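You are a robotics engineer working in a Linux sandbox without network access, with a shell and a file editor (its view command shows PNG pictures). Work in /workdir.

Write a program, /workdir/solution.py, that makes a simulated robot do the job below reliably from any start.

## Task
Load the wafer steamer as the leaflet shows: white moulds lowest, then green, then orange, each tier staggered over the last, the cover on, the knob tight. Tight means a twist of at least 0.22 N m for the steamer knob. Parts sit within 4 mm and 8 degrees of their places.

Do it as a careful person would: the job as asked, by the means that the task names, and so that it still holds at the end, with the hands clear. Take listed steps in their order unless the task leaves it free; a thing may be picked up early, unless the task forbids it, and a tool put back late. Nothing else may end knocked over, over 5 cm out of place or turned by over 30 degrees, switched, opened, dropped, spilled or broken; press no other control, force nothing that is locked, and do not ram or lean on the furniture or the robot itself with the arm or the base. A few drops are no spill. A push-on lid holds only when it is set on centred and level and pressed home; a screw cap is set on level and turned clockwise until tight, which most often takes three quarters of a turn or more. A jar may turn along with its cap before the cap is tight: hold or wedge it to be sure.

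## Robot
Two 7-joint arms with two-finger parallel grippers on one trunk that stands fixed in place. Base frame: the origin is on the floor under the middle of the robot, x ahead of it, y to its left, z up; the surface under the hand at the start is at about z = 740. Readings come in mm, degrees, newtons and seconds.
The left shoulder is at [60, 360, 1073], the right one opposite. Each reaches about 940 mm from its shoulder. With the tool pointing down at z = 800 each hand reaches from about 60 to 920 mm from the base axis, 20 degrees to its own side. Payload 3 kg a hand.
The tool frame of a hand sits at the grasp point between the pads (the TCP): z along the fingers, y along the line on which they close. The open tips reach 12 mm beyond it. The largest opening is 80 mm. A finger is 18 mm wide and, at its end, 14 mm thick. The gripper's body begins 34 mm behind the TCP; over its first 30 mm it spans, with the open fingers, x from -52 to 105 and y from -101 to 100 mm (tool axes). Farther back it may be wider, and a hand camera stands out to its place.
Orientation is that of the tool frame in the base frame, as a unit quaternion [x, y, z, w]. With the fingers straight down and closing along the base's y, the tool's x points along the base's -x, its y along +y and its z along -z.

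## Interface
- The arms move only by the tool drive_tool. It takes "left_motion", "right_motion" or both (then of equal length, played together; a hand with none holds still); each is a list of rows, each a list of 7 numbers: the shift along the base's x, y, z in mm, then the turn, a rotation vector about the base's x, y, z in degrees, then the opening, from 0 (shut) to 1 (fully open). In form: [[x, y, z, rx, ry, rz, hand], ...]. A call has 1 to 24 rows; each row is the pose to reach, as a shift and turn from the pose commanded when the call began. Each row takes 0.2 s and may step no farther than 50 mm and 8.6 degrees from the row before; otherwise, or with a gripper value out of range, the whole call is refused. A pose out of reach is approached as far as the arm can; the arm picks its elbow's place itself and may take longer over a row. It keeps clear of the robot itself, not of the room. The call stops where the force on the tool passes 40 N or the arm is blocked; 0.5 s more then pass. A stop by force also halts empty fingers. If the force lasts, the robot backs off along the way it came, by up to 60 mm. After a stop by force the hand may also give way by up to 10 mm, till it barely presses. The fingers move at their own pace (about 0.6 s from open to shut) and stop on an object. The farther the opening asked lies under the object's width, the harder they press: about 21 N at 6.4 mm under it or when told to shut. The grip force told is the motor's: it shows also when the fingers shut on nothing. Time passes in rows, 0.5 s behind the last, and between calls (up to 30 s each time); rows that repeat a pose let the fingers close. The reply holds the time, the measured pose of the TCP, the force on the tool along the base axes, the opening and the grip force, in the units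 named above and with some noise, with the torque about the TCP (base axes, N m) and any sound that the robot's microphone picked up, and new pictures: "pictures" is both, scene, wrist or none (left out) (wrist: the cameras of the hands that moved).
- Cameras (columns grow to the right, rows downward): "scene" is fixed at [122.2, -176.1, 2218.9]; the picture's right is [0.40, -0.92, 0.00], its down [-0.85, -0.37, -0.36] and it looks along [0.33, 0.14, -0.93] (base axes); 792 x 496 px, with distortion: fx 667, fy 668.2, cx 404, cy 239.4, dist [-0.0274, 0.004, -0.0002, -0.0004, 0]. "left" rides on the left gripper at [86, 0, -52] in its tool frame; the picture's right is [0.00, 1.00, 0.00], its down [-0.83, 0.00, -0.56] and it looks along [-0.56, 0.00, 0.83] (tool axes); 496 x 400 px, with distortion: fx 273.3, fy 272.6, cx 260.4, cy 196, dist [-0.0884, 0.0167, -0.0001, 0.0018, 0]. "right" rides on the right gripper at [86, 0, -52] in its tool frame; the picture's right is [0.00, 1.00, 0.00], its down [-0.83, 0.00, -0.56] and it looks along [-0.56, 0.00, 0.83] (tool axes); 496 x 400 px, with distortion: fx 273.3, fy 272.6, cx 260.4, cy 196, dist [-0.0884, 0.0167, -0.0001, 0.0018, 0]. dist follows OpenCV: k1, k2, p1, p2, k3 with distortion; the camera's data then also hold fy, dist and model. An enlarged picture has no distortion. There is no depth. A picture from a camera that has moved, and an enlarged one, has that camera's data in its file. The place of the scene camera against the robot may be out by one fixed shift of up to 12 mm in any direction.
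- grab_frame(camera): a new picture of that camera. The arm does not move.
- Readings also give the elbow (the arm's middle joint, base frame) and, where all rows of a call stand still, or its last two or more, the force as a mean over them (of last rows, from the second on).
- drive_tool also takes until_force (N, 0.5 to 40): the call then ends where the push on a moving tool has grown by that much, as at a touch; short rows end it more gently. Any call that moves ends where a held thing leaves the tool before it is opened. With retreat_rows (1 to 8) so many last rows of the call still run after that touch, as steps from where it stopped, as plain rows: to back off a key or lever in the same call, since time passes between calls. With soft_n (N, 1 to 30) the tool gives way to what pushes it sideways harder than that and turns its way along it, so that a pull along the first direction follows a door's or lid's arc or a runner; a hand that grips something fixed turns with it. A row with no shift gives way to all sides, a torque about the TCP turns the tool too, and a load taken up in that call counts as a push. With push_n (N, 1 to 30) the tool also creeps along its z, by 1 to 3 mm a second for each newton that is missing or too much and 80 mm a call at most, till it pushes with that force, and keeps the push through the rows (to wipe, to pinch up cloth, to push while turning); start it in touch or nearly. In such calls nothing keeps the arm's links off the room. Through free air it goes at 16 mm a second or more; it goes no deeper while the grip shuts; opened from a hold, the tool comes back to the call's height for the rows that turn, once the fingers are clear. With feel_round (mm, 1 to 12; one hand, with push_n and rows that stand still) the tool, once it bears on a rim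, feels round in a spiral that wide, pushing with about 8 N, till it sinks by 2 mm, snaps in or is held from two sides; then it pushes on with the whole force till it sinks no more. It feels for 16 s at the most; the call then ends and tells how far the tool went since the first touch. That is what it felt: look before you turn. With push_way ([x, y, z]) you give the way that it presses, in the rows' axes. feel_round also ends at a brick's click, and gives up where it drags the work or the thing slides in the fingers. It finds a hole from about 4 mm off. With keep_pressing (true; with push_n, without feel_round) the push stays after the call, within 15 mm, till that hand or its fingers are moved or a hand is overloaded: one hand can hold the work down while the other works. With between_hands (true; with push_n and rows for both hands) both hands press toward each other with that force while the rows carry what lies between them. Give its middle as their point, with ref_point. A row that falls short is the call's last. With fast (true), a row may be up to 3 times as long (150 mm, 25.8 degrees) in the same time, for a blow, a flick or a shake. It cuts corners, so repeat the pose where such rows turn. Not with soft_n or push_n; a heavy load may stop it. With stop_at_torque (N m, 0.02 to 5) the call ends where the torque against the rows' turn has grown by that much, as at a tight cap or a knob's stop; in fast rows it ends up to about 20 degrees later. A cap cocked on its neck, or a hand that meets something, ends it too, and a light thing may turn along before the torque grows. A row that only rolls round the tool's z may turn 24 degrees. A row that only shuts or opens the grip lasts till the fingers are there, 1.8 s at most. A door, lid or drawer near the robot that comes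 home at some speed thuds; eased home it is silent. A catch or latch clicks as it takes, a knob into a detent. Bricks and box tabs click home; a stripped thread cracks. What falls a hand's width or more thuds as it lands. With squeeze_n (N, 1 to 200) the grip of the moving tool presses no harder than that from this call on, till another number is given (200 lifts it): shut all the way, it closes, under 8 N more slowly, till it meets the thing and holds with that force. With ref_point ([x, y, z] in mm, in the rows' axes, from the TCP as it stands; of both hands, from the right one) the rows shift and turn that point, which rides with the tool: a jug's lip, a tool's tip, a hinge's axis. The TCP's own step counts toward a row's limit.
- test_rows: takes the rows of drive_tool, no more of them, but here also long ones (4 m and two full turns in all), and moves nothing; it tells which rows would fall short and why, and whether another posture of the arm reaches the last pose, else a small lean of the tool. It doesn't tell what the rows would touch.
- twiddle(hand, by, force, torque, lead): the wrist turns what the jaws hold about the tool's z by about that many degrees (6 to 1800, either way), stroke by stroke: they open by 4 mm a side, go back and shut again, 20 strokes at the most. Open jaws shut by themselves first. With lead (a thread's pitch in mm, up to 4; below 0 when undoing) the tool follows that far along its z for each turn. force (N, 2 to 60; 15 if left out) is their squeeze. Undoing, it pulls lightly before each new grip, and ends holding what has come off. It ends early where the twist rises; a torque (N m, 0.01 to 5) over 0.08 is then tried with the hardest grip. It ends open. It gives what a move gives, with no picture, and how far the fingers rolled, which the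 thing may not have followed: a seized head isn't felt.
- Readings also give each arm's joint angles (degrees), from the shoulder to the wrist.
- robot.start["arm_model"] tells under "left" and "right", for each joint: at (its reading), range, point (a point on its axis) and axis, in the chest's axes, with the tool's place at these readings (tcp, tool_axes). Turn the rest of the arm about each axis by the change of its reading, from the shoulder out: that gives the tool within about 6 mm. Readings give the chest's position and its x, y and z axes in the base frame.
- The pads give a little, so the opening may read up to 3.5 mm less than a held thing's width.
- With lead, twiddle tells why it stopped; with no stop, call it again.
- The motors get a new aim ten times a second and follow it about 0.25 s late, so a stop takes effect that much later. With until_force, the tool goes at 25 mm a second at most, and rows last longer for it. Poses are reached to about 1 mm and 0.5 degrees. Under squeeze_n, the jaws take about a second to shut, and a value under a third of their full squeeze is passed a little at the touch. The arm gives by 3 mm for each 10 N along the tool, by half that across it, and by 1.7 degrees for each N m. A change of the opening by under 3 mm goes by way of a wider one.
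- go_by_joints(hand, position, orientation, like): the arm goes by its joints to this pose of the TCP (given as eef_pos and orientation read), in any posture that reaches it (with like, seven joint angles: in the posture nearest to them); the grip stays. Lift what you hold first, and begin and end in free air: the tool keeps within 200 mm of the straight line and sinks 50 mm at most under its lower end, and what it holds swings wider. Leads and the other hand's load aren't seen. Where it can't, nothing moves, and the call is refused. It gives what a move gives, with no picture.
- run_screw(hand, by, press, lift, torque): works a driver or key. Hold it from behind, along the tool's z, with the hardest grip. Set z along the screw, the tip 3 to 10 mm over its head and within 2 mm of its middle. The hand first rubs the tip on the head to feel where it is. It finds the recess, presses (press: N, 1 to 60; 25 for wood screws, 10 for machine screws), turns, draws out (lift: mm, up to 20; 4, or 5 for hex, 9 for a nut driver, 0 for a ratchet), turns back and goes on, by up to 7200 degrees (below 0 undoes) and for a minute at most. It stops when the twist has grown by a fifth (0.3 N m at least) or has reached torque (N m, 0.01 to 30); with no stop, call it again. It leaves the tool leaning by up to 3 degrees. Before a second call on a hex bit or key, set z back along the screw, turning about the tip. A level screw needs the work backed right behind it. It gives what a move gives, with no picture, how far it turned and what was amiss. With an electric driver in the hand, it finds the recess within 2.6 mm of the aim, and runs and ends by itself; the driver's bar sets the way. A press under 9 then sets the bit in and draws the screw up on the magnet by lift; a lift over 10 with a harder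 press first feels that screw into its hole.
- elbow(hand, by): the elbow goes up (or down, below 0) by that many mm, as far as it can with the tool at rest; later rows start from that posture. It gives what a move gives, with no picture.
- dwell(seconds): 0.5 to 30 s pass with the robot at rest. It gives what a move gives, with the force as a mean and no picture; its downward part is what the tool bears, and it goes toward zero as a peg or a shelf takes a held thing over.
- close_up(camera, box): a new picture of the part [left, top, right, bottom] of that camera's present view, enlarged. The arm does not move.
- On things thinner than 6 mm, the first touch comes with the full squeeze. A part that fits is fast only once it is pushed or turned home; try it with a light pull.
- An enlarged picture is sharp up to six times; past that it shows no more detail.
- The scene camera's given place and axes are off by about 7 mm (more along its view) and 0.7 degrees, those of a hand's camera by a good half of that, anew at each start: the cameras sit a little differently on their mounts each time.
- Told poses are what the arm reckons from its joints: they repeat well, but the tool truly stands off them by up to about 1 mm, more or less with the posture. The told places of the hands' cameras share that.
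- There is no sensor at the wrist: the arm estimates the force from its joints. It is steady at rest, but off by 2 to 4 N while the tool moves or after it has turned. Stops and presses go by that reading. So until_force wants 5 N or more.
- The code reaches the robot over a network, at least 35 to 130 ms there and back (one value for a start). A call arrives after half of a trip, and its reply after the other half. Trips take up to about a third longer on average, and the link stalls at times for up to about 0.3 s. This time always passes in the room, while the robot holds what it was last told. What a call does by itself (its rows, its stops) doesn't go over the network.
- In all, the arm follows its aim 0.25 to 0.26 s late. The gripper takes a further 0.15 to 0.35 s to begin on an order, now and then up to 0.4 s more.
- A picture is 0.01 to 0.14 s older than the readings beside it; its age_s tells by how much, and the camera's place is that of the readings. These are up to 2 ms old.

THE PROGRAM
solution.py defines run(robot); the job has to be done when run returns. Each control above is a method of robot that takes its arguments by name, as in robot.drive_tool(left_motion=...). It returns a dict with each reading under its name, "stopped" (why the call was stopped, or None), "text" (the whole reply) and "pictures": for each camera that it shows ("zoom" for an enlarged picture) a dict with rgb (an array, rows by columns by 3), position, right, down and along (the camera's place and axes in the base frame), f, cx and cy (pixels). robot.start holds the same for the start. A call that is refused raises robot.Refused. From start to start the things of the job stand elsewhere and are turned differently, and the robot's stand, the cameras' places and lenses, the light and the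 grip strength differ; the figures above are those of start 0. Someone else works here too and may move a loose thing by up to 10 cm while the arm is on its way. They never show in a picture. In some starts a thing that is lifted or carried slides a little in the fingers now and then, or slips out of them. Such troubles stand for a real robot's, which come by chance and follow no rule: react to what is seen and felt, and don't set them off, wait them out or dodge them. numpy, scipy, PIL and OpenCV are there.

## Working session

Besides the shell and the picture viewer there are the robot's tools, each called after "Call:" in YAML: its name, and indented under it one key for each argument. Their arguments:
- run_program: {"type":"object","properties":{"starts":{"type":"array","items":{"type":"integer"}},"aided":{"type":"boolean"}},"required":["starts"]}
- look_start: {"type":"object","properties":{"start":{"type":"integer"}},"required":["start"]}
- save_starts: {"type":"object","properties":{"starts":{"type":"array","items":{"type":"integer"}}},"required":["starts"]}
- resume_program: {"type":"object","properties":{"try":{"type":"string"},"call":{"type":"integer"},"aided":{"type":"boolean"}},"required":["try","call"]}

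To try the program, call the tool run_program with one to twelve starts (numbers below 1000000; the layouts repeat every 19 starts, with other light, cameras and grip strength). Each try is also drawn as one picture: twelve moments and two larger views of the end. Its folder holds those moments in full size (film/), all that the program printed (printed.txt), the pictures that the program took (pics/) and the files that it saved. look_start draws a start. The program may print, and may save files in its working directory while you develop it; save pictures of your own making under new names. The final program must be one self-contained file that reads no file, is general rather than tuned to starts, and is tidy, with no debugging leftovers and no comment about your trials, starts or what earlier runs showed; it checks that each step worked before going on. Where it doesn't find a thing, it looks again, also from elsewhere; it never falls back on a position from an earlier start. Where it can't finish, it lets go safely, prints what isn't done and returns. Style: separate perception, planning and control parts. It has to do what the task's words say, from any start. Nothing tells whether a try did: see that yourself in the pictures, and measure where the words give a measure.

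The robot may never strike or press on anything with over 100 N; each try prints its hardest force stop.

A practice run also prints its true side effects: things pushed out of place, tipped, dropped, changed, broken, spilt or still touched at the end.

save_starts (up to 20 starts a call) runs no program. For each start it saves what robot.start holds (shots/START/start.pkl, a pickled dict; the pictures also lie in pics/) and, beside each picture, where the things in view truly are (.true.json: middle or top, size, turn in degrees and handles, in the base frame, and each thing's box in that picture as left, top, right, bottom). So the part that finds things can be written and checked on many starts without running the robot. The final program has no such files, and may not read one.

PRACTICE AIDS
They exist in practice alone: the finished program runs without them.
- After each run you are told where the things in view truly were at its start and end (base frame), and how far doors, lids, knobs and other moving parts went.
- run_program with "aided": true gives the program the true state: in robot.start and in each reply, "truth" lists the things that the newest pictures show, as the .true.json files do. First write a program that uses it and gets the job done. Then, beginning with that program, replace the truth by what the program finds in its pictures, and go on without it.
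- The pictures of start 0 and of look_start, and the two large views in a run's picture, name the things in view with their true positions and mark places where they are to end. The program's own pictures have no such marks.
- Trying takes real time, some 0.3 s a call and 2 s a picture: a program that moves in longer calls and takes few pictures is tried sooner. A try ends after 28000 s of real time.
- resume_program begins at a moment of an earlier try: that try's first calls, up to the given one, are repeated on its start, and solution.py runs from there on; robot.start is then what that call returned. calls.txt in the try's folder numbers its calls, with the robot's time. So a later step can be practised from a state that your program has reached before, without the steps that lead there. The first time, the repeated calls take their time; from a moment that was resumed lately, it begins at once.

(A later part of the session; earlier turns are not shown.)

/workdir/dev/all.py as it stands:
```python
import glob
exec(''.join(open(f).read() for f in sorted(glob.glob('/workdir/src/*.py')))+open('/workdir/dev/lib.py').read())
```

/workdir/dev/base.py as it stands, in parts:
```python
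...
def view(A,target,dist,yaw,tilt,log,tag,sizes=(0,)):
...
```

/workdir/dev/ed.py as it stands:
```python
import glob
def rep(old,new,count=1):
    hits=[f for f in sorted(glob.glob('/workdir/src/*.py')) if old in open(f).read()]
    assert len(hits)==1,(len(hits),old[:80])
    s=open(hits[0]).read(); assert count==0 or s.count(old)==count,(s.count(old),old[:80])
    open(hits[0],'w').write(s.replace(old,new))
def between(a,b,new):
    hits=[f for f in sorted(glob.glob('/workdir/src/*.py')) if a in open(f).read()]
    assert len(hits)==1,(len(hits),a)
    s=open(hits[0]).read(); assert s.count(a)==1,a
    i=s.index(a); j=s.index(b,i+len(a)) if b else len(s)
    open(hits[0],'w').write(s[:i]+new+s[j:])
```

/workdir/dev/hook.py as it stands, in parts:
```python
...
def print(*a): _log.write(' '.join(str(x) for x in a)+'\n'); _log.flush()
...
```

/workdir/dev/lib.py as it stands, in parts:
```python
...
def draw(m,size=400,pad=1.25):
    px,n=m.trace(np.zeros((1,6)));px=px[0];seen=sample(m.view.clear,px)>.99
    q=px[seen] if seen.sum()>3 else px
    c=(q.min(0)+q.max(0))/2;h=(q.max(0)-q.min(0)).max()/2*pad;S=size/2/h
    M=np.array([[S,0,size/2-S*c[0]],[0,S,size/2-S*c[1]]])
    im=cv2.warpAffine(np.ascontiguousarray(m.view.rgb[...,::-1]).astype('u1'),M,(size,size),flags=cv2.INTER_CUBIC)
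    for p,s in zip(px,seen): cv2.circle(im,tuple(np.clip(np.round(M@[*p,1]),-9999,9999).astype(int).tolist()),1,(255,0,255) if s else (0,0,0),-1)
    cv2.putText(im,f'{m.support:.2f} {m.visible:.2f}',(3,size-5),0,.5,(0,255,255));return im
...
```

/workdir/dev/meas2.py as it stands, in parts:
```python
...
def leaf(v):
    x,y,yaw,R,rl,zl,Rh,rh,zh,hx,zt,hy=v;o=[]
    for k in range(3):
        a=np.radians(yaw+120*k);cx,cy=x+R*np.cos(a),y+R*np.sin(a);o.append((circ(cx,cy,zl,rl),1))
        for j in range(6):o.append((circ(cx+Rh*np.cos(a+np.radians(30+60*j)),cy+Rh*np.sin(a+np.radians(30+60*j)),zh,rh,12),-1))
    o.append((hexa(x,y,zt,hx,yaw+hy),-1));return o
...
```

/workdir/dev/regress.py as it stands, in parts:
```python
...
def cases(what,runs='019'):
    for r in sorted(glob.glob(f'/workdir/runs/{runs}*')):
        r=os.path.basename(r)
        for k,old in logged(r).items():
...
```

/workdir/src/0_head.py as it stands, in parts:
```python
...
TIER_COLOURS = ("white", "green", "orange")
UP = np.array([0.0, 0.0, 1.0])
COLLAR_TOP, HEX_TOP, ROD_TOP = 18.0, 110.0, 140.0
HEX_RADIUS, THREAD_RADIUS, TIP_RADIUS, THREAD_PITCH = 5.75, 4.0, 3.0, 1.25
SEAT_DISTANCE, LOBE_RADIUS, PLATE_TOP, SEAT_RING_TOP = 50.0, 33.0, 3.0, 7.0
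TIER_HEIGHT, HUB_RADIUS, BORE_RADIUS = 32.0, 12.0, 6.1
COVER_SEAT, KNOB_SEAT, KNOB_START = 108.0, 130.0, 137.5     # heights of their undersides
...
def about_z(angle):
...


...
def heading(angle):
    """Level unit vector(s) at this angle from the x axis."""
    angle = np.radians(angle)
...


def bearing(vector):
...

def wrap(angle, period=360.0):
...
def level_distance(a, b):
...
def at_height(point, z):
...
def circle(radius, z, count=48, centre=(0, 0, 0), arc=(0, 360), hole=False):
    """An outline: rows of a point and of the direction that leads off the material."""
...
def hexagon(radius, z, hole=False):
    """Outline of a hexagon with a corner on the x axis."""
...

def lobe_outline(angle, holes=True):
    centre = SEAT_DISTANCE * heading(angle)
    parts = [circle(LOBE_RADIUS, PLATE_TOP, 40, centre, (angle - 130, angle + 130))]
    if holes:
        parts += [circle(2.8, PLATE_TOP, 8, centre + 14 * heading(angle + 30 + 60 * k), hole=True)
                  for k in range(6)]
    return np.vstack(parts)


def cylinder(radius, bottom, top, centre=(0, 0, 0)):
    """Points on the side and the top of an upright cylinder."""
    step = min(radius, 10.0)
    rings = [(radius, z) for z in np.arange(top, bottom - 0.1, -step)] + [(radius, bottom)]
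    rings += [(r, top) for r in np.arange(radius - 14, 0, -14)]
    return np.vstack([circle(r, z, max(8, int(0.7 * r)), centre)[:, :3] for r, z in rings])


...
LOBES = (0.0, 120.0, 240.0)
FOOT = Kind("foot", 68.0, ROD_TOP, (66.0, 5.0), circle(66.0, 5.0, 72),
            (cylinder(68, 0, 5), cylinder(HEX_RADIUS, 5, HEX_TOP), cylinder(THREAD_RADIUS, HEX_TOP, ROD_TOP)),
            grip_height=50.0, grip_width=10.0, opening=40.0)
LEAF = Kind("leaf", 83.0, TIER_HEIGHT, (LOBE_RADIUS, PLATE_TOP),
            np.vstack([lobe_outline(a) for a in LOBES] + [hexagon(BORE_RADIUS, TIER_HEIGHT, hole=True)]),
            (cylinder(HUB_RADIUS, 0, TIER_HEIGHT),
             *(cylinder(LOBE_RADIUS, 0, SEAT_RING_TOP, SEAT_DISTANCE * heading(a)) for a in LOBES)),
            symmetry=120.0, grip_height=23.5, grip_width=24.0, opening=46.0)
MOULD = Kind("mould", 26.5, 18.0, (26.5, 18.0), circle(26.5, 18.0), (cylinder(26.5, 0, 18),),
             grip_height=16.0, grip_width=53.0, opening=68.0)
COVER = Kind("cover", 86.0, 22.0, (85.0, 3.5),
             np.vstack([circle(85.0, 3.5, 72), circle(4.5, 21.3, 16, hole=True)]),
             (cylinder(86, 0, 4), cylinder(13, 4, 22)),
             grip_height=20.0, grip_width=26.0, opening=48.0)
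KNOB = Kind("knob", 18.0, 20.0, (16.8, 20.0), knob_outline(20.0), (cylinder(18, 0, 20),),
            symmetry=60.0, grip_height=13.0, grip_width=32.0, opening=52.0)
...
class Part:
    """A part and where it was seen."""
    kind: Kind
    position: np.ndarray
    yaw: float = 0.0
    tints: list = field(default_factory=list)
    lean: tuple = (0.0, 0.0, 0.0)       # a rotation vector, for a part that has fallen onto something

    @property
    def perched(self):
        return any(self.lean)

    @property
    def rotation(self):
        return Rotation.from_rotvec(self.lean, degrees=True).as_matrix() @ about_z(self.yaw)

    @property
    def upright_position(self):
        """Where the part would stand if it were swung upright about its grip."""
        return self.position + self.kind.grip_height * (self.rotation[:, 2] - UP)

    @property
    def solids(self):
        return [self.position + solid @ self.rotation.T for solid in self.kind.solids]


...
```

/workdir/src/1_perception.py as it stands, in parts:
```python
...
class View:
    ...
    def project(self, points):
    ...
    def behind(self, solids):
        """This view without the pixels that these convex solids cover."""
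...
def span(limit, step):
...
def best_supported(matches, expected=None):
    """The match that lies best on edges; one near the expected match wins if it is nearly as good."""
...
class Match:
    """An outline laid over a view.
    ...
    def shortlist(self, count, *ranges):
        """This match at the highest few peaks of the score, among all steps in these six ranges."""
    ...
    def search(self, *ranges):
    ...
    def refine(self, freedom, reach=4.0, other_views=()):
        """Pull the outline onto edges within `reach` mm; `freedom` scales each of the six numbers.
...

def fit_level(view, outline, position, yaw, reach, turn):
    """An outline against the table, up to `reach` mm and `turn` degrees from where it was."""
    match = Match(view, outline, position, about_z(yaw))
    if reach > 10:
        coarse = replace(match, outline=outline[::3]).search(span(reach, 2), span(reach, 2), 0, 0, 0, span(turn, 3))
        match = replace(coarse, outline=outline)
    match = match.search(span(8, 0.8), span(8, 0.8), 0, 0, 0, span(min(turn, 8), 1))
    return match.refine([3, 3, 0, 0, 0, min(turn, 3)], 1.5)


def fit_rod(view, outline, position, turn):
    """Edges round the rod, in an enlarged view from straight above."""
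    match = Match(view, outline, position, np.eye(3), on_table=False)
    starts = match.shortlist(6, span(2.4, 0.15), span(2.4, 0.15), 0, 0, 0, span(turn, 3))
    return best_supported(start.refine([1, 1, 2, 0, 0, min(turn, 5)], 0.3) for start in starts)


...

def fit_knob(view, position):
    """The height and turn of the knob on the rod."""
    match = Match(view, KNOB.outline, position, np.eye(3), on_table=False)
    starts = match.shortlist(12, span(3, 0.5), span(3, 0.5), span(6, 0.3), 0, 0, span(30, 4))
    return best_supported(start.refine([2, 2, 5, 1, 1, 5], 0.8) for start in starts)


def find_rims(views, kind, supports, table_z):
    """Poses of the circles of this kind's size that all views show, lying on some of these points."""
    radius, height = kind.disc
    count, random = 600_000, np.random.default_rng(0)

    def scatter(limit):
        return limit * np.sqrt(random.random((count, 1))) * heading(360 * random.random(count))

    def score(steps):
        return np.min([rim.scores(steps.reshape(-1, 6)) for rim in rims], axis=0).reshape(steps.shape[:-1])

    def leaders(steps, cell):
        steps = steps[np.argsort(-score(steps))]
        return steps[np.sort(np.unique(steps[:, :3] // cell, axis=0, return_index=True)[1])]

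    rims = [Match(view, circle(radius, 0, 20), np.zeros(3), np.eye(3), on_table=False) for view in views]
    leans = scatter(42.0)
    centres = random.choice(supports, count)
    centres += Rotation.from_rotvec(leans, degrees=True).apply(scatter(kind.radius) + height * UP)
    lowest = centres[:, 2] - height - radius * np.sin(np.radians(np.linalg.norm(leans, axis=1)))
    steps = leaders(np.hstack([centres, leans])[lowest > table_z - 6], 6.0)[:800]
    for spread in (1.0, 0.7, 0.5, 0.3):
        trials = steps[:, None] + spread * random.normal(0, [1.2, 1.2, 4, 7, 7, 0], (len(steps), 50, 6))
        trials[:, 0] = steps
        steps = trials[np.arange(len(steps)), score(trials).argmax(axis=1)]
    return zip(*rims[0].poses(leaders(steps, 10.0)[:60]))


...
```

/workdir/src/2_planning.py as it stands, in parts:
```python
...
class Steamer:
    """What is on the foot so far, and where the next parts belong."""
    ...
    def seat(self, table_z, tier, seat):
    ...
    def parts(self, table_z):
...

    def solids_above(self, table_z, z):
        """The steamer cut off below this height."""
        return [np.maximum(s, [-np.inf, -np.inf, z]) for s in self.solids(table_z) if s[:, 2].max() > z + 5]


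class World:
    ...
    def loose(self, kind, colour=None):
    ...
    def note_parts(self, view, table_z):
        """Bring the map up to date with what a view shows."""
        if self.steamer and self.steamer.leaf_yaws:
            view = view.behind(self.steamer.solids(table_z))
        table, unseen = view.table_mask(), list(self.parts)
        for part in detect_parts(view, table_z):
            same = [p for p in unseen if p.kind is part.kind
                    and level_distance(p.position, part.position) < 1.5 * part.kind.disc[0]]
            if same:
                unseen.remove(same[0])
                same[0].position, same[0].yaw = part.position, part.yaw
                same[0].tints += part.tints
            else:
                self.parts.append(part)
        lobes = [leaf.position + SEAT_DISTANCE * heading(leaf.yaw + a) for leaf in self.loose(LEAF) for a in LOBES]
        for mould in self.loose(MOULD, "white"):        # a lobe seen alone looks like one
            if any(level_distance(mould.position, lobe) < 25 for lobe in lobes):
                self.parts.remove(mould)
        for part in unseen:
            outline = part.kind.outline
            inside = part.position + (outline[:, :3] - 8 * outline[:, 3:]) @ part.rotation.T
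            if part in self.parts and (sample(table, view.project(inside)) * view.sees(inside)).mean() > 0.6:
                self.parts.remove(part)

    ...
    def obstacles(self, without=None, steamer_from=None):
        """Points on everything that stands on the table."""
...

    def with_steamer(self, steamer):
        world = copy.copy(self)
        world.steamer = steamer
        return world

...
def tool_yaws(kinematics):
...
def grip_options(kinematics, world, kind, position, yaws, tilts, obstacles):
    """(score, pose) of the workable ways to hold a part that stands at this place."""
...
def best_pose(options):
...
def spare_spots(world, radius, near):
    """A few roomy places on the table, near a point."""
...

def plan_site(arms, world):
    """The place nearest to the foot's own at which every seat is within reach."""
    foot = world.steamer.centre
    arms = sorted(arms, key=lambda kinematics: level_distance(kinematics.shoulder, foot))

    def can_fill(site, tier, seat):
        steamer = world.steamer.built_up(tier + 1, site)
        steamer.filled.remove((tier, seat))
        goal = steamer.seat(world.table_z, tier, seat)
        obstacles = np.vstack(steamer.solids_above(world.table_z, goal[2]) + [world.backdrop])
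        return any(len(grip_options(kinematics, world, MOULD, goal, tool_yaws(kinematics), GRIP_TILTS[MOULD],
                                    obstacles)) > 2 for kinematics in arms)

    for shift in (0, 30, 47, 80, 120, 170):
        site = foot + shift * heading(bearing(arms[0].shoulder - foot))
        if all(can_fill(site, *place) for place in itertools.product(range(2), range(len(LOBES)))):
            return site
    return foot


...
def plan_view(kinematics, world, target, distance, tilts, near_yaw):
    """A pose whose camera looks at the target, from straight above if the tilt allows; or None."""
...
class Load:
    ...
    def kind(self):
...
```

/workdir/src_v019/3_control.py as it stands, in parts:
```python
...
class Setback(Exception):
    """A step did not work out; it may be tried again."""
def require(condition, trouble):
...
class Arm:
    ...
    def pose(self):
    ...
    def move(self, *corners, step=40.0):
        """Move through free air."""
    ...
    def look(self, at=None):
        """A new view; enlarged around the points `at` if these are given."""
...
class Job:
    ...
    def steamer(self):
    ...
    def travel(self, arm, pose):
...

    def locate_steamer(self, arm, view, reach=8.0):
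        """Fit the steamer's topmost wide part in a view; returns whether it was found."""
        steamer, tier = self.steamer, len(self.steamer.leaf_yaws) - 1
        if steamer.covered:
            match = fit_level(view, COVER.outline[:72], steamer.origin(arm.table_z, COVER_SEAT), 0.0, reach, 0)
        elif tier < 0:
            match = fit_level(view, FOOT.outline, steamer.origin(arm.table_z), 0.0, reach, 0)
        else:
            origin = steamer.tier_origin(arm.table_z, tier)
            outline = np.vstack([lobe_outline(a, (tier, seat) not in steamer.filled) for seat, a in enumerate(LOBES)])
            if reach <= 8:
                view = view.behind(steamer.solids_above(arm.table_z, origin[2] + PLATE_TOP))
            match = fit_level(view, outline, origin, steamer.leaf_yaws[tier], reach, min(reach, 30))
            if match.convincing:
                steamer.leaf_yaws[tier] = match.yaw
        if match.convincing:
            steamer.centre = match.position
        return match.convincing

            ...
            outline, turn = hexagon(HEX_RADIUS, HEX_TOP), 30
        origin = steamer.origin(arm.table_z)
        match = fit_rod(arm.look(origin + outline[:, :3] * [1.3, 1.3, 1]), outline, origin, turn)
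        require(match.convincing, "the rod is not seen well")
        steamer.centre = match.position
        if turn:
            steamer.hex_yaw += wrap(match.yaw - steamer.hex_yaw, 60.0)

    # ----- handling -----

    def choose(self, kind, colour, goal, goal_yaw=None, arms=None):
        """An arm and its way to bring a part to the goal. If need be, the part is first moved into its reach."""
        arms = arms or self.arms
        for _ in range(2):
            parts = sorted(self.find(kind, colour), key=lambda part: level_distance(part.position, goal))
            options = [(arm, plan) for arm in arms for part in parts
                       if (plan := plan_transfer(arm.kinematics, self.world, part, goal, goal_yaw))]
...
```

```bash
cd /workdir && python3 - <<'E'
import sys; sys.path.insert(0,'dev')
from ed import *
between('def fit_knob(view, position):','def find_rims(','''def fit_knob(view, position):
    """The place and turn of the knob on the rod."""
    match = Match(view, KNOB.outline[::2], position, np.eye(3), False, about_z(bearing(view.axes[:, 0])))
    starts = match.shortlist(12, span(4, 0.5), span(7, 1), span(6, 0.3), 0, 0, span(30, 4))
    return best_supported(replace(start, outline=KNOB.outline).refine([2, 2, 5, 1, 1, 5], 0.8) for start in starts)


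''')
rep('''    def with_steamer(self, steamer):''','''    def supports(self, spot):
        """Points near this spot on which a falling part may have come to rest."""
        points = np.vstack([s for part in self.parts for s in part.solids] + self.steamer.solids(self.table_z))
        return points[(level_distance(points, spot) < 170) & (points[:, 2] > self.table_z + 2)]

    def explains(self, sighting):
        """Whether what looks like a fallen part is a known one, or the ring of a seat."""
        known = self.parts + self.steamer.parts(self.table_z)
        places = [part.position for part in known if part.kind is sighting.kind]
        if sighting.kind is MOULD:
            places += [centre + (z - MOULD.height) * UP for leaf in known if leaf.kind is LEAF
                       for centre in leaf.lobes for z in (PLATE_TOP, SEAT_RING_TOP)]
        return any(np.linalg.norm((sighting.position - place) / [6, 6, 8]) < 1 for place in places)

    def with_steamer(self, steamer):''')
rep('''        lobes = [leaf.position + SEAT_DISTANCE * heading(leaf.yaw + a) for leaf in self.loose(LEAF) for a in LOBES]
''','''        lobes = [centre for leaf in self.loose(LEAF) for centre in leaf.lobes]
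''')
rep('''    @property
    def solids(self):
        return [self.position''','''    @property
    def lobes(self):
        return self.position + SEAT_DISTANCE * heading(self.yaw + np.array(LOBES))

    @property
    def solids(self):
        return [self.position''')
rep('''def plan_site(arms, world):''','''def plan_put_aside(kinematics, world, load, pose):
    """A free spot for a held part and the tool's yaw there; or None."""
    for spot in spare_spots(world, load.kind.radius, (pose.position + kinematics.easy_spot) / 2):
        options = grip_options(kinematics, world, load.kind, spot, tool_yaws(kinematics), [load.tilt],
                               world.obstacles())
        if options:
            return spot, best_pose((score - abs(p.yaw - pose.yaw) / 150, p) for score, p in options).yaw
    return None


def plan_site(arms, world):''')
rep('''    def solids_above(self, table_z, z):''','''    def top_outline(self):
        """What shows from above of the topmost wide part, and that part's height and turn."""
        tier = len(self.leaf_yaws) - 1
        if self.covered:
            return circle(*COVER.disc, 72), COVER_SEAT, 0.0
        if tier < 0:
            return FOOT.outline, 0.0, 0.0
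        outlines = [circle(25.5, PLATE_TOP + MOULD.height, 60, SEAT_DISTANCE * heading(angle))
                    if (tier, seat) in self.filled else lobe_outline(angle) for seat, angle in enumerate(LOBES)]
        return np.vstack(outlines), COLLAR_TOP + tier * TIER_HEIGHT, self.leaf_yaws[tier]

    def solids_above(self, table_z, z):''')
between('def lobe_outline(angle, holes=True):','def cylinder(','''def lobe_outline(angle):
    centre = SEAT_DISTANCE * heading(angle)
    holes = [circle(2.8, PLATE_TOP, 8, centre + 14 * heading(angle + 30 + 60 * k), hole=True) for k in range(6)]
    return np.vstack([circle(LOBE_RADIUS, PLATE_TOP, 40, centre, (angle - 130, angle + 130)), *holes])


''')
between('def fit_level(view, outline, position, yaw, reach, turn):','def fit_rod(','''def fit_level(view, outline, position, yaw, reach, turn):
    """A level outline, up to `reach` mm and `turn` degrees from where it was."""
    match = Match(view, outline[::2], position, about_z(yaw), on_table=False)
    starts = match.shortlist(6, span(reach, 2), span(reach, 2), 0, 0, 0, span(turn, 3)) if reach > 10 else [match]
    starts = [start.search(span(8, 0.8), span(8, 0.8), 0, 0, 0, span(min(turn, 8), 1)) for start in starts]
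    return best_supported(replace(start, outline=outline).refine([3, 3, 0, 0, 0, min(turn, 3)], 1.5)
                          for start in starts)


''')
E
cat > /tmp/t.py <<'E'
sys_argv=None
import sys; sys.argv=sys.argv[:1]
exec(open('/workdir/dev/regress.py').read())
out=[]
for r,k,old,v,a in cases('level'):
    if k.endswith('+'): continue
    outline,pos,yaw,reach,turn=a
    st=Steamer(pos); h=pos[2]-740
    if h>100: st.covered=True
    elif h>10:
        tier=int(round((h-18)/32)); st.leaf_yaws=[yaw]*(tier+1)
        for s,ang in enumerate(LOBES):
            if (level_distance(outline[:,:3],50*heading(ang))<20).sum()==0: st.filled.add((tier,s))
    o,_,_=st.top_outline()
    # give back the pixels of the filled moulds
    for t,s in st.filled:
        hull=cv2.convexHull(v.project(pos+50*heading(yaw+LOBES[s])+cylinder(30,0,22)).astype('i4')); m_=np.zeros_like(v.clear); cv2.fillConvexPoly(m_,hull,1)
        if len(st.filled)<3: m_[215:]=0
        m_[:3]=0;v.clear=np.maximum(v.clear,m_)
    t0=time.time(); m=fit_level(v,o,pos,yaw,reach,turn); t1=time.time()
    w=fit_level(v,o,pos+[60,-50,0],yaw+17*(turn>0),110,30*(turn>0)) if len(out)%3==0 else m; t2=time.time()
    bad=max(fit_level(v,o,pos+d,yaw,8,turn).support for d in ([15,0,0],[-20,30,0]))
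    out.append(m.support)
    d=level_distance(m.position,old[0])
    if m.support<.85 or d>.4 or level_distance(w.position,m.position)>.4 or bad>.45:
        print(r[9:],k[:3],round(h),len(st.filled),f'{old[3]:.2f}->{m.support:.2f} vis {m.visible:.2f} d {d:.1f} dyaw {wrap(m.yaw-old[1]):.1f} wide {level_distance(w.position,m.position):.1f} {t2-t1:.1f}s wrong {bad:.2f}')
print(len(out),np.mean(out))
E
python3 /tmp/t.py
```

```text
1 019 0 0 1.00->1.00 vis 1.00 d 0.1 dyaw 0.0 wide 0.0 0.2s wrong 1.00
1 023 -1 0 1.00->1.00 vis 1.00 d 0.0 dyaw 0.0 wide 0.0 0.0s wrong 1.00
1 038 18 1 0.83->0.84 vis 0.92 d 0.1 dyaw 0.1 wide 0.0 0.0s wrong 0.21
1 043 17 2 0.88->0.62 vis 0.96 d 0.7 dyaw -0.8 wide 0.0 0.0s wrong 0.26
1 046 17 3 0.36->0.67 vis 1.00 d 1.5 dyaw -2.5 wide 0.0 7.5s wrong 0.50
1 067 50 2 0.74->0.74 vis 0.95 d 0.2 dyaw 0.2 wide 0.0 0.0s wrong 0.46
1 070 49 3 0.51->0.79 vis 1.00 d 0.2 dyaw 0.2 wide 0.0 0.0s wrong 0.50
1 075 81 0 0.95->1.00 vis 0.58 d 0.0 dyaw -0.1 wide 0.0 9.7s wrong 0.45
1 083 82 1 0.92->0.81 vis 0.69 d 0.0 dyaw -0.1 wide 0.0 0.0s wrong 0.36
1 088 82 2 0.88->0.73 vis 0.83 d 0.3 dyaw -0.1 wide 0.0 7.0s wrong 0.46
1 091 82 3 0.81->0.64 vis 1.00 d 0.7 dyaw 0.5 wide 0.0 0.0s wrong 0.31
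1 097 108 0 1.00->1.00 vis 0.72 d 0.0 dyaw 0.0 wide 0.0 0.2s wrong 1.00
2 019 -1 0 0.97->0.93 vis 1.00 d 0.1 dyaw 0.0 wide 0.0 0.0s wrong 0.93
2 023 -1 0 1.00->0.99 vis 1.00 d 0.1 dyaw 0.0 wide 0.0 0.0s wrong 0.99
2 036 18 1 0.70->0.67 vis 0.95 d 0.2 dyaw -0.1 wide 0.0 0.0s wrong 0.26
2 041 18 2 0.78->0.75 vis 0.95 d 0.8 dyaw -0.6 wide 0.0 7.5s wrong 0.25
2 044 18 3 0.26->0.58 vis 1.00 d 2.4 dyaw 1.8 wide 0.0 0.0s wrong 0.32
3 019 -1 0 1.00->1.00 vis 1.00 d 0.1 dyaw 0.0 wide 0.0 0.0s wrong 1.00
3 023 -1 0 1.00->1.00 vis 1.00 d 0.1 dyaw 0.0 wide 0.0 0.0s wrong 1.00
3 025 -1 0 1.00->1.00 vis 1.00 d 0.2 dyaw 0.0 wide 0.0 0.2s wrong 1.00
3 040 17 1 0.91->0.79 vis 0.92 d 0.1 dyaw 0.0 wide 0.0 8.8s wrong 0.25
3 045 18 2 0.84->0.63 vis 0.92 d 1.2 dyaw -1.4 wide 0.0 0.0s wrong 0.37
3 048 17 3 0.21->0.61 vis 1.00 d 1.2 dyaw -1.9 wide 0.0 0.0s wrong 0.41
3 066 50 2 0.76->0.80 vis 0.92 d 0.3 dyaw 0.1 wide 0.0 7.7s wrong 0.24
3 069 49 3 0.59->0.86 vis 1.00 d 0.1 dyaw 0.7 wide 0.0 0.0s wrong 0.48
3 087 81 2 0.95->0.78 vis 0.76 d 0.7 dyaw -0.7 wide 0.0 0.0s wrong 0.28
3 090 81 3 0.92->0.74 vis 1.00 d 0.4 dyaw -0.9 wide 88.0 7.2s wrong 0.46
3 095 107 0 1.00->1.00 vis 0.78 d 0.0 dyaw 0.0 wide 0.0 0.0s wrong 1.00
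4 019 -2 0 1.00->1.00 vis 1.00 d 0.1 dyaw 0.0 wide 0.0 0.2s wrong 1.00
4 026 16 0 0.76->0.78 vis 0.85 d 0.0 dyaw 0.1 wide 0.0 0.0s wrong 0.25
4 034 16 1 0.85->0.75 vis 0.91 d 0.2 dyaw -0.0 wide 0.0 0.0s wrong 0.25
4 039 16 2 0.85->0.71 vis 0.92 d 0.7 dyaw 0.8 wide 0.0 0.0s wrong 0.26
4 042 16 3 0.33->0.67 vis 1.00 d 1.5 dyaw 0.6 wide 0.0 7.3s wrong 0.44
4 055 48 1 0.91->0.85 vis 0.78 d 0.1 dyaw -0.0 wide 0.0 8.8s wrong 0.48
4 063 48 3 0.51->0.80 vis 1.00 d 0.7 dyaw -0.2 wide 0.0 0.0s wrong 0.50
4 084 83 3 0.90->0.76 vis 1.00 d 0.4 dyaw -0.0 wide 0.0 0.0s wrong 0.37
4 090 109 0 1.00->1.00 vis 0.67 d 0.0 dyaw 0.0 wide 0.0 0.2s wrong 1.00
5 019 -1 0 1.00->1.00 vis 1.00 d 0.0 dyaw 0.0 wide 0.0 0.0s wrong 1.00
5 028 17 0 0.89->0.92 vis 0.94 d 0.0 dyaw 0.0 wide 100.1 9.8s wrong 0.37
5 036 19 1 0.81->0.75 vis 0.97 d 0.1 dyaw 0.0 wide 0.0 0.0s wrong 0.27
5 041 17 2 0.87->0.70 vis 0.97 d 0.0 dyaw -0.1 wide 0.0 8.2s wrong 0.27
5 044 17 3 0.39->0.51 vis 1.00 d 2.9 dyaw -0.6 wide 0.0 0.0s wrong 0.41
5 057 49 1 0.85->0.79 vis 0.83 d 0.2 dyaw 0.0 wide 0.0 0.0s wrong 0.45
5 062 51 2 0.78->0.80 vis 0.97 d 0.4 dyaw 0.1 wide 0.0 0.0s wrong 0.49
5 065 49 3 0.50->0.94 vis 1.00 d 0.6 dyaw -0.2 wide 0.0 7.2s wrong 0.39
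5 078 81 1 0.99->0.74 vis 0.93 d 0.1 dyaw 0.1 wide 0.0 8.7s wrong 0.35
5 083 83 2 0.97->0.69 vis 0.97 d 0.2 dyaw -0.3 wide 0.0 0.0s wrong 0.29
5 086 83 3 0.93->0.81 vis 1.00 d 0.0 dyaw -0.1 wide 0.0 0.0s wrong 0.47
5 092 109 0 1.00->1.00 vis 0.72 d 0.0 dyaw 0.0 wide 0.0 0.0s wrong 1.00
6 019 -1 0 0.04->0.14 vis 1.00 d 8.0 dyaw 0.0 wide 0.0 0.0s wrong 0.14
6 037 17 1 0.82->0.83 vis 0.90 d 0.1 dyaw 0.1 wide 0.0 0.0s wrong 0.27
6 042 18 2 0.82->0.65 vis 0.91 d 1.0 dyaw -0.6 wide 0.0 0.0s wrong 0.39
6 045 17 3 0.33->0.64 vis 1.00 d 2.3 dyaw -2.4 wide 0.0 7.4s wrong 0.53
6 063 50 2 0.73->0.71 vis 0.83 d 0.2 dyaw -0.0 wide 0.0 0.0s wrong 0.56
6 066 49 3 0.59->0.70 vis 1.00 d 0.6 dyaw -0.3 wide 0.0 0.0s wrong 0.51
6 074 82 0 0.83->0.99 vis 0.59 d 0.1 dyaw -0.0 wide 0.0 0.0s wrong 0.47
6 079 82 1 0.91->0.83 vis 0.62 d 0.1 dyaw 0.0 wide 0.0 0.0s wrong 0.34
6 084 81 2 0.89->0.66 vis 0.87 d 0.3 dyaw -0.4 wide 0.4 8.2s wrong 0.28
6 087 82 3 0.68->0.68 vis 1.00 d 0.8 dyaw -0.6 wide 0.0 0.0s wrong 0.24
6 093 108 0 1.00->1.00 vis 0.72 d 0.0 dyaw 0.0 wide 0.0 0.2s wrong 1.00
106 0.8591489200105576
```

```bash
cd /workdir && python3 - <<'E'
import sys; sys.path.insert(0,'dev')
from ed import *
rep('''        outlines = [circle(25.5, PLATE_TOP + MOULD.height, 60, SEAT_DISTANCE * heading(angle))
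                    if (tier, seat) in self.filled else lobe_outline(angle) for seat, angle in enumerate(LOBES)]
''','''        outlines = [lobe_outline(angle, (tier, seat) in self.filled) for seat, angle in enumerate(LOBES)]
''')
between('def lobe_outline(angle):','def cylinder(','''def lobe_outline(angle, filled=False):
    centre = SEAT_DISTANCE * heading(angle)
    if filled:
        return circle(LOBE_RADIUS, PLATE_TOP, 30, centre, (angle - 85, angle + 85))
    holes = [circle(2.8, PLATE_TOP, 8, centre + 14 * heading(angle + 30 + 60 * k), hole=True) for k in range(6)]
    return np.vstack([circle(LOBE_RADIUS, PLATE_TOP, 40, centre, (angle - 130, angle + 130)), *holes])


''')
between('def fit_level(view, outline, position, yaw, reach, turn):','def fit_rod(','''def fit_level(view, outline, position, yaw, reach, turn):
    """An outline against the table, up to `reach` mm and `turn` degrees from where it was."""
    match = Match(view, outline[::2], position, about_z(yaw))
    starts = match.shortlist(6, span(reach, 2), span(reach, 2), 0, 0, 0, span(turn, 3)) if reach > 10 else [match]
    starts = [start.search(span(8, 0.8), span(8, 0.8), 0, 0, 0, span(min(turn, 8), 1)) for start in starts]
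    return best_supported(replace(start, outline=outline).refine([3, 3, 0, 0, 0, min(turn, 3)], 1.5)
                          for start in starts)


''')
E
sed -i 's/    for t,s in st.filled:/    for t,s in (st.filled if len(st.filled)==3 else []):/; s/or bad>.45:/or .4<bad<.9:/; s/m.support<.85/m.support<.8/' /tmp/t.py; python3 /tmp/t.py; python3 dev/regress.py knob 019_start6;  python3 dev/regress.py knob 020
```

```text
1 046 17 3 0.36->1.00 vis 1.00 d 0.2 dyaw 0.0 wide 0.0 3.7s wrong 0.51
1 051 49 0 0.90->0.90 vis 0.62 d 0.0 dyaw 0.0 wide 0.0 0.0s wrong 0.90
1 067 50 2 0.74->0.89 vis 0.68 d 0.0 dyaw -0.0 wide 0.0 0.0s wrong 0.89
1 083 82 1 0.92->0.92 vis 0.53 d 0.0 dyaw -0.0 wide 0.0 0.0s wrong 0.79
1 091 82 3 0.81->0.52 vis 1.00 d 0.1 dyaw 0.0 wide 0.0 0.0s wrong 0.27
2 036 18 1 0.70->0.75 vis 0.86 d 0.0 dyaw -0.0 wide 0.0 0.0s wrong 0.21
2 044 18 3 0.26->0.91 vis 1.00 d 0.8 dyaw 0.0 wide 0.0 0.0s wrong 0.42
2 049 50 0 0.87->0.87 vis 0.73 d 0.0 dyaw -0.0 wide 0.0 0.0s wrong 0.87
3 045 18 2 0.84->0.92 vis 0.64 d 0.0 dyaw -0.1 wide 0.0 0.0s wrong 0.74
3 048 17 3 0.21->1.00 vis 1.00 d 0.6 dyaw 0.2 wide 0.0 0.0s wrong 0.46
3 066 50 2 0.76->0.82 vis 0.72 d 0.0 dyaw -0.0 wide 0.0 5.5s wrong 0.82
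3 069 49 3 0.59->0.72 vis 1.00 d 0.1 dyaw 0.0 wide 0.0 0.0s wrong 0.38
3 087 81 2 0.95->0.98 vis 0.59 d 0.5 dyaw -0.6 wide 0.0 0.0s wrong 0.18
3 090 81 3 0.92->0.49 vis 1.00 d 0.1 dyaw 0.0 wide 0.0 3.7s wrong 0.22
4 026 16 0 0.76->0.76 vis 0.84 d 0.0 dyaw 0.0 wide 0.0 0.0s wrong 0.17
4 042 16 3 0.33->0.91 vis 1.00 d 0.1 dyaw -0.1 wide 0.0 3.8s wrong 0.43
4 060 51 2 0.78->0.85 vis 0.68 d 0.0 dyaw -0.0 wide 0.0 0.0s wrong 0.85
4 063 48 3 0.51->0.78 vis 1.00 d 0.1 dyaw 0.0 wide 0.0 0.0s wrong 0.36
4 076 83 1 0.82->0.83 vis 0.87 d 0.0 dyaw -0.0 wide 0.0 0.0s wrong 0.41
4 084 83 3 0.90->0.57 vis 1.00 d 0.0 dyaw -0.0 wide 0.0 0.0s wrong 0.21
5 044 17 3 0.39->1.00 vis 1.00 d 0.3 dyaw 0.2 wide 0.0 0.0s wrong 0.43
5 049 49 0 0.86->0.86 vis 0.74 d 0.0 dyaw 0.0 wide 0.0 0.0s wrong 0.85
5 062 51 2 0.78->0.89 vis 0.74 d 0.0 dyaw 0.0 wide 0.0 0.0s wrong 0.89
5 065 49 3 0.50->0.88 vis 1.00 d 0.2 dyaw -0.1 wide 0.0 3.6s wrong 0.46
5 070 81 0 0.79->0.79 vis 0.53 d 0.0 dyaw 0.0 wide 0.0 0.0s wrong 0.27
5 086 83 3 0.93->0.57 vis 1.00 d 0.1 dyaw 0.0 wide 0.0 0.0s wrong 0.27
6 019 -1 0 0.04->0.04 vis 1.00 d 0.0 dyaw 0.0 wide 0.0 0.0s wrong 0.04
6 045 17 3 0.33->1.00 vis 1.00 d 0.6 dyaw -0.1 wide 0.0 3.5s wrong 0.52
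6 053 49 0 0.87->0.87 vis 0.81 d 0.0 dyaw -0.0 wide 0.0 0.0s wrong 0.51
6 066 49 3 0.59->0.71 vis 1.00 d 0.0 dyaw -0.1 wide 0.0 0.0s wrong 0.33
6 079 82 1 0.91->0.90 vis 0.51 d 0.0 dyaw 0.0 wide 0.0 0.0s wrong 0.74
6 087 82 3 0.68->0.48 vis 1.00 d 0.2 dyaw 0.1 wide 0.0 0.0s wrong 0.24
106 0.8863381191411086
start6 103_knob knob sup 0.41->0.54 moved [-3.82  2.7   2.11] lean 3.0 err [-7.07  3.76  3.58]
start6 105_knob knob sup 0.21->0.22 moved [-1.45  1.8   2.39] lean 0.4 err [-2.09 -1.09  0.01]
start6 107_knob knob sup 0.19->0.22 moved [-0.89  2.97  3.71] lean 0.2 err [-3.41  0.07  1.9 ]
start6 109_knob knob sup 0.21->0.22 moved [1.26 1.31 0.91] lean 0.5 err [-1.44 -1.55 -0.83]
start6 111_knob knob sup 0.17->0.21 moved [-2.14  2.42  3.31] lean 0.2 err [-3.01 -0.27  1.31]
start6 113_knob knob sup 0.21->0.21 moved [ 1.89  0.45 -1.76] lean 0.5 err [-1.48 -1.5  -0.77]
11 [0.59 0.57] 1.72 s each
11 [0.94 0.93] 1.68 s each
```

```bash
cd /workdir && python3 - <<'E'
import sys; sys.path.insert(0,'dev')
from ed import *
rep('(angle - 85, angle + 85))','(angle - 105, angle + 105))')
rep('circle(LOBE_RADIUS, PLATE_TOP, 30, centre,','circle(LOBE_RADIUS, PLATE_TOP, 32, centre,')
rep('match.shortlist(12, span(4, 0.5), span(7, 1), span(6, 0.3), 0, 0, span(30, 4))','match.shortlist(12, span(7, 0.7), span(7, 1), span(6, 0.3), 0, 0, span(30, 5))')
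between('    def locate_steamer(self, arm, view, reach=8.0):','    # ----- handling -----','''    def locate_steamer(self, arm, view):
        """Fit the steamer's topmost wide part in a view; returns whether it was found."""
        steamer = self.steamer
        outline, height, yaw = steamer.top_outline()
        origin = steamer.origin(arm.table_z, height)
        past_moulds = view.behind(steamer.solids_above(arm.table_z, origin[2] + PLATE_TOP))
        matches = []
        for sight, reach, turn in ((past_moulds, 8, 8), (view, 8, 8), (view, 110, 30)):
            if not any(match.convincing and match.support > 0.65 for match in matches):
                matches.append(fit_level(sight, outline, origin, yaw or 0.0, reach, 0 if yaw is None else turn))
        match = best_supported(matches)
        if match.convincing:
            steamer.centre = match.position
            if yaw is not None:
                steamer.leaf_yaws[-1] = match.yaw
        return match.convincing

    def sight_steamer(self, arm, near_yaw):
        """Bring the camera straight over the rod, wherever the steamer stands by now."""
        steamer = self.steamer
        for _ in range(3):
            before = steamer.origin(arm.table_z, ROD_TOP + 25 * steamer.knob_on)
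            pose = plan_view(arm.kinematics, self.world, before, 130.0, (44.0, 34.0, 20.0), near_yaw)
            require(pose, "the camera cannot be brought over the rod")
            self.travel(arm, pose)
            view = arm.look()
            require(self.locate_steamer(arm, view), "the steamer is not seen")
            if level_distance(before, steamer.centre) < 6:
                return arm.move(replace(pose, position=pose.position + at_height(steamer.centre - view.position, 0)))
        raise Setback("the steamer does not stay in its place")

    def look_down_rod(self, arm, near_yaw):
        """Measure the rod's place and the turn of its hexagon."""
        steamer = self.steamer
        self.sight_steamer(arm, near_yaw)
        if steamer.covered:
            outline, turn = circle(TIP_RADIUS, ROD_TOP), 0
        elif len(steamer.leaf_yaws) == len(TIER_COLOURS):
            outline, turn = hexagon(BORE_RADIUS, COLLAR_TOP + len(TIER_COLOURS) * TIER_HEIGHT, hole=True), 30
        else:
            outline, turn = hexagon(HEX_RADIUS, HEX_TOP), 30
        origin = steamer.origin(arm.table_z)
        view = arm.look(origin + circle(8, outline[0, 2])[:, :3])
        match = fit_rod(view, outline, origin, turn)
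        require(match.convincing, "the rod is not seen well")
        steamer.centre = match.position
        if turn:
            known = steamer.leaf_yaws[-1] - 60.0 * (len(steamer.leaf_yaws) - 1) if steamer.leaf_yaws else 0.0
            steamer.hex_yaw = known + wrap(match.yaw - known, 60.0)

''')
E
cat > /tmp/t2.py <<'E'
import sys; sys.argv=sys.argv[:1]
exec(open('/workdir/dev/regress.py').read())
ims=[]
for r,k,old,v,a in cases('rod'):
    if a[2]==0:
        for R in (3.0,3.1,3.2):
            m=fit_rod(v,circle(R,ROD_TOP),*a[1:]); print(r,k,R,m.position-old[0],m.position[2]-a[1][2],m.support)
        ims.append(draw(m,pad=2))
cv2.imwrite('/tmp/m.png',np.hstack(ims))
E
python3 /tmp/t2.py
```

```text
019_start1 098_rod 3.0 [-0.29 -0.79  4.24] 1.0159695212133784 1.0
019_start1 098_rod 3.1 [-0.3  -0.79  2.08] -1.1447448713962558 1.0
019_start1 098_rod 3.2 [-0.3  -0.8  -0.02] -3.2423805791266886 1.0
019_start3 097_rod 3.0 [-0.07  0.13  2.69] 0.7925979306254476 1.0
019_start3 097_rod 3.1 [-0.08  0.11  0.47] -1.4228147039003716 1.0
019_start3 097_rod 3.2 [-0.09  0.1  -1.67] -3.564822177758856 1.0
019_start4 091_rod 3.0 [ 0.91 -0.37  2.12] 0.5761317197814151 1.0
019_start4 091_rod 3.1 [ 0.92 -0.36 -0.04] -1.5779835062905931 1.0
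019_start4 091_rod 3.2 [ 0.94 -0.37 -2.16] -3.7025620268753983 1.0
019_start5 093_rod 3.0 [-0.31 -0.09  1.77] 0.5737331347908139 1.0
019_start5 093_rod 3.1 [-0.31 -0.09 -0.34] -1.5346658914924092 1.0
019_start5 093_rod 3.2 [-0.32 -0.1  -2.44] -3.6336437713443956 1.0
019_start6 094_rod 3.0 [ 0.31 -0.03  4.41] 1.300116907165716 1.0
019_start6 094_rod 3.1 [ 0.31 -0.03  2.2 ] -0.9085679057305924 1.0
019_start6 094_rod 3.2 [ 0.31 -0.03  0.04] -3.070665892334432 1.0
```

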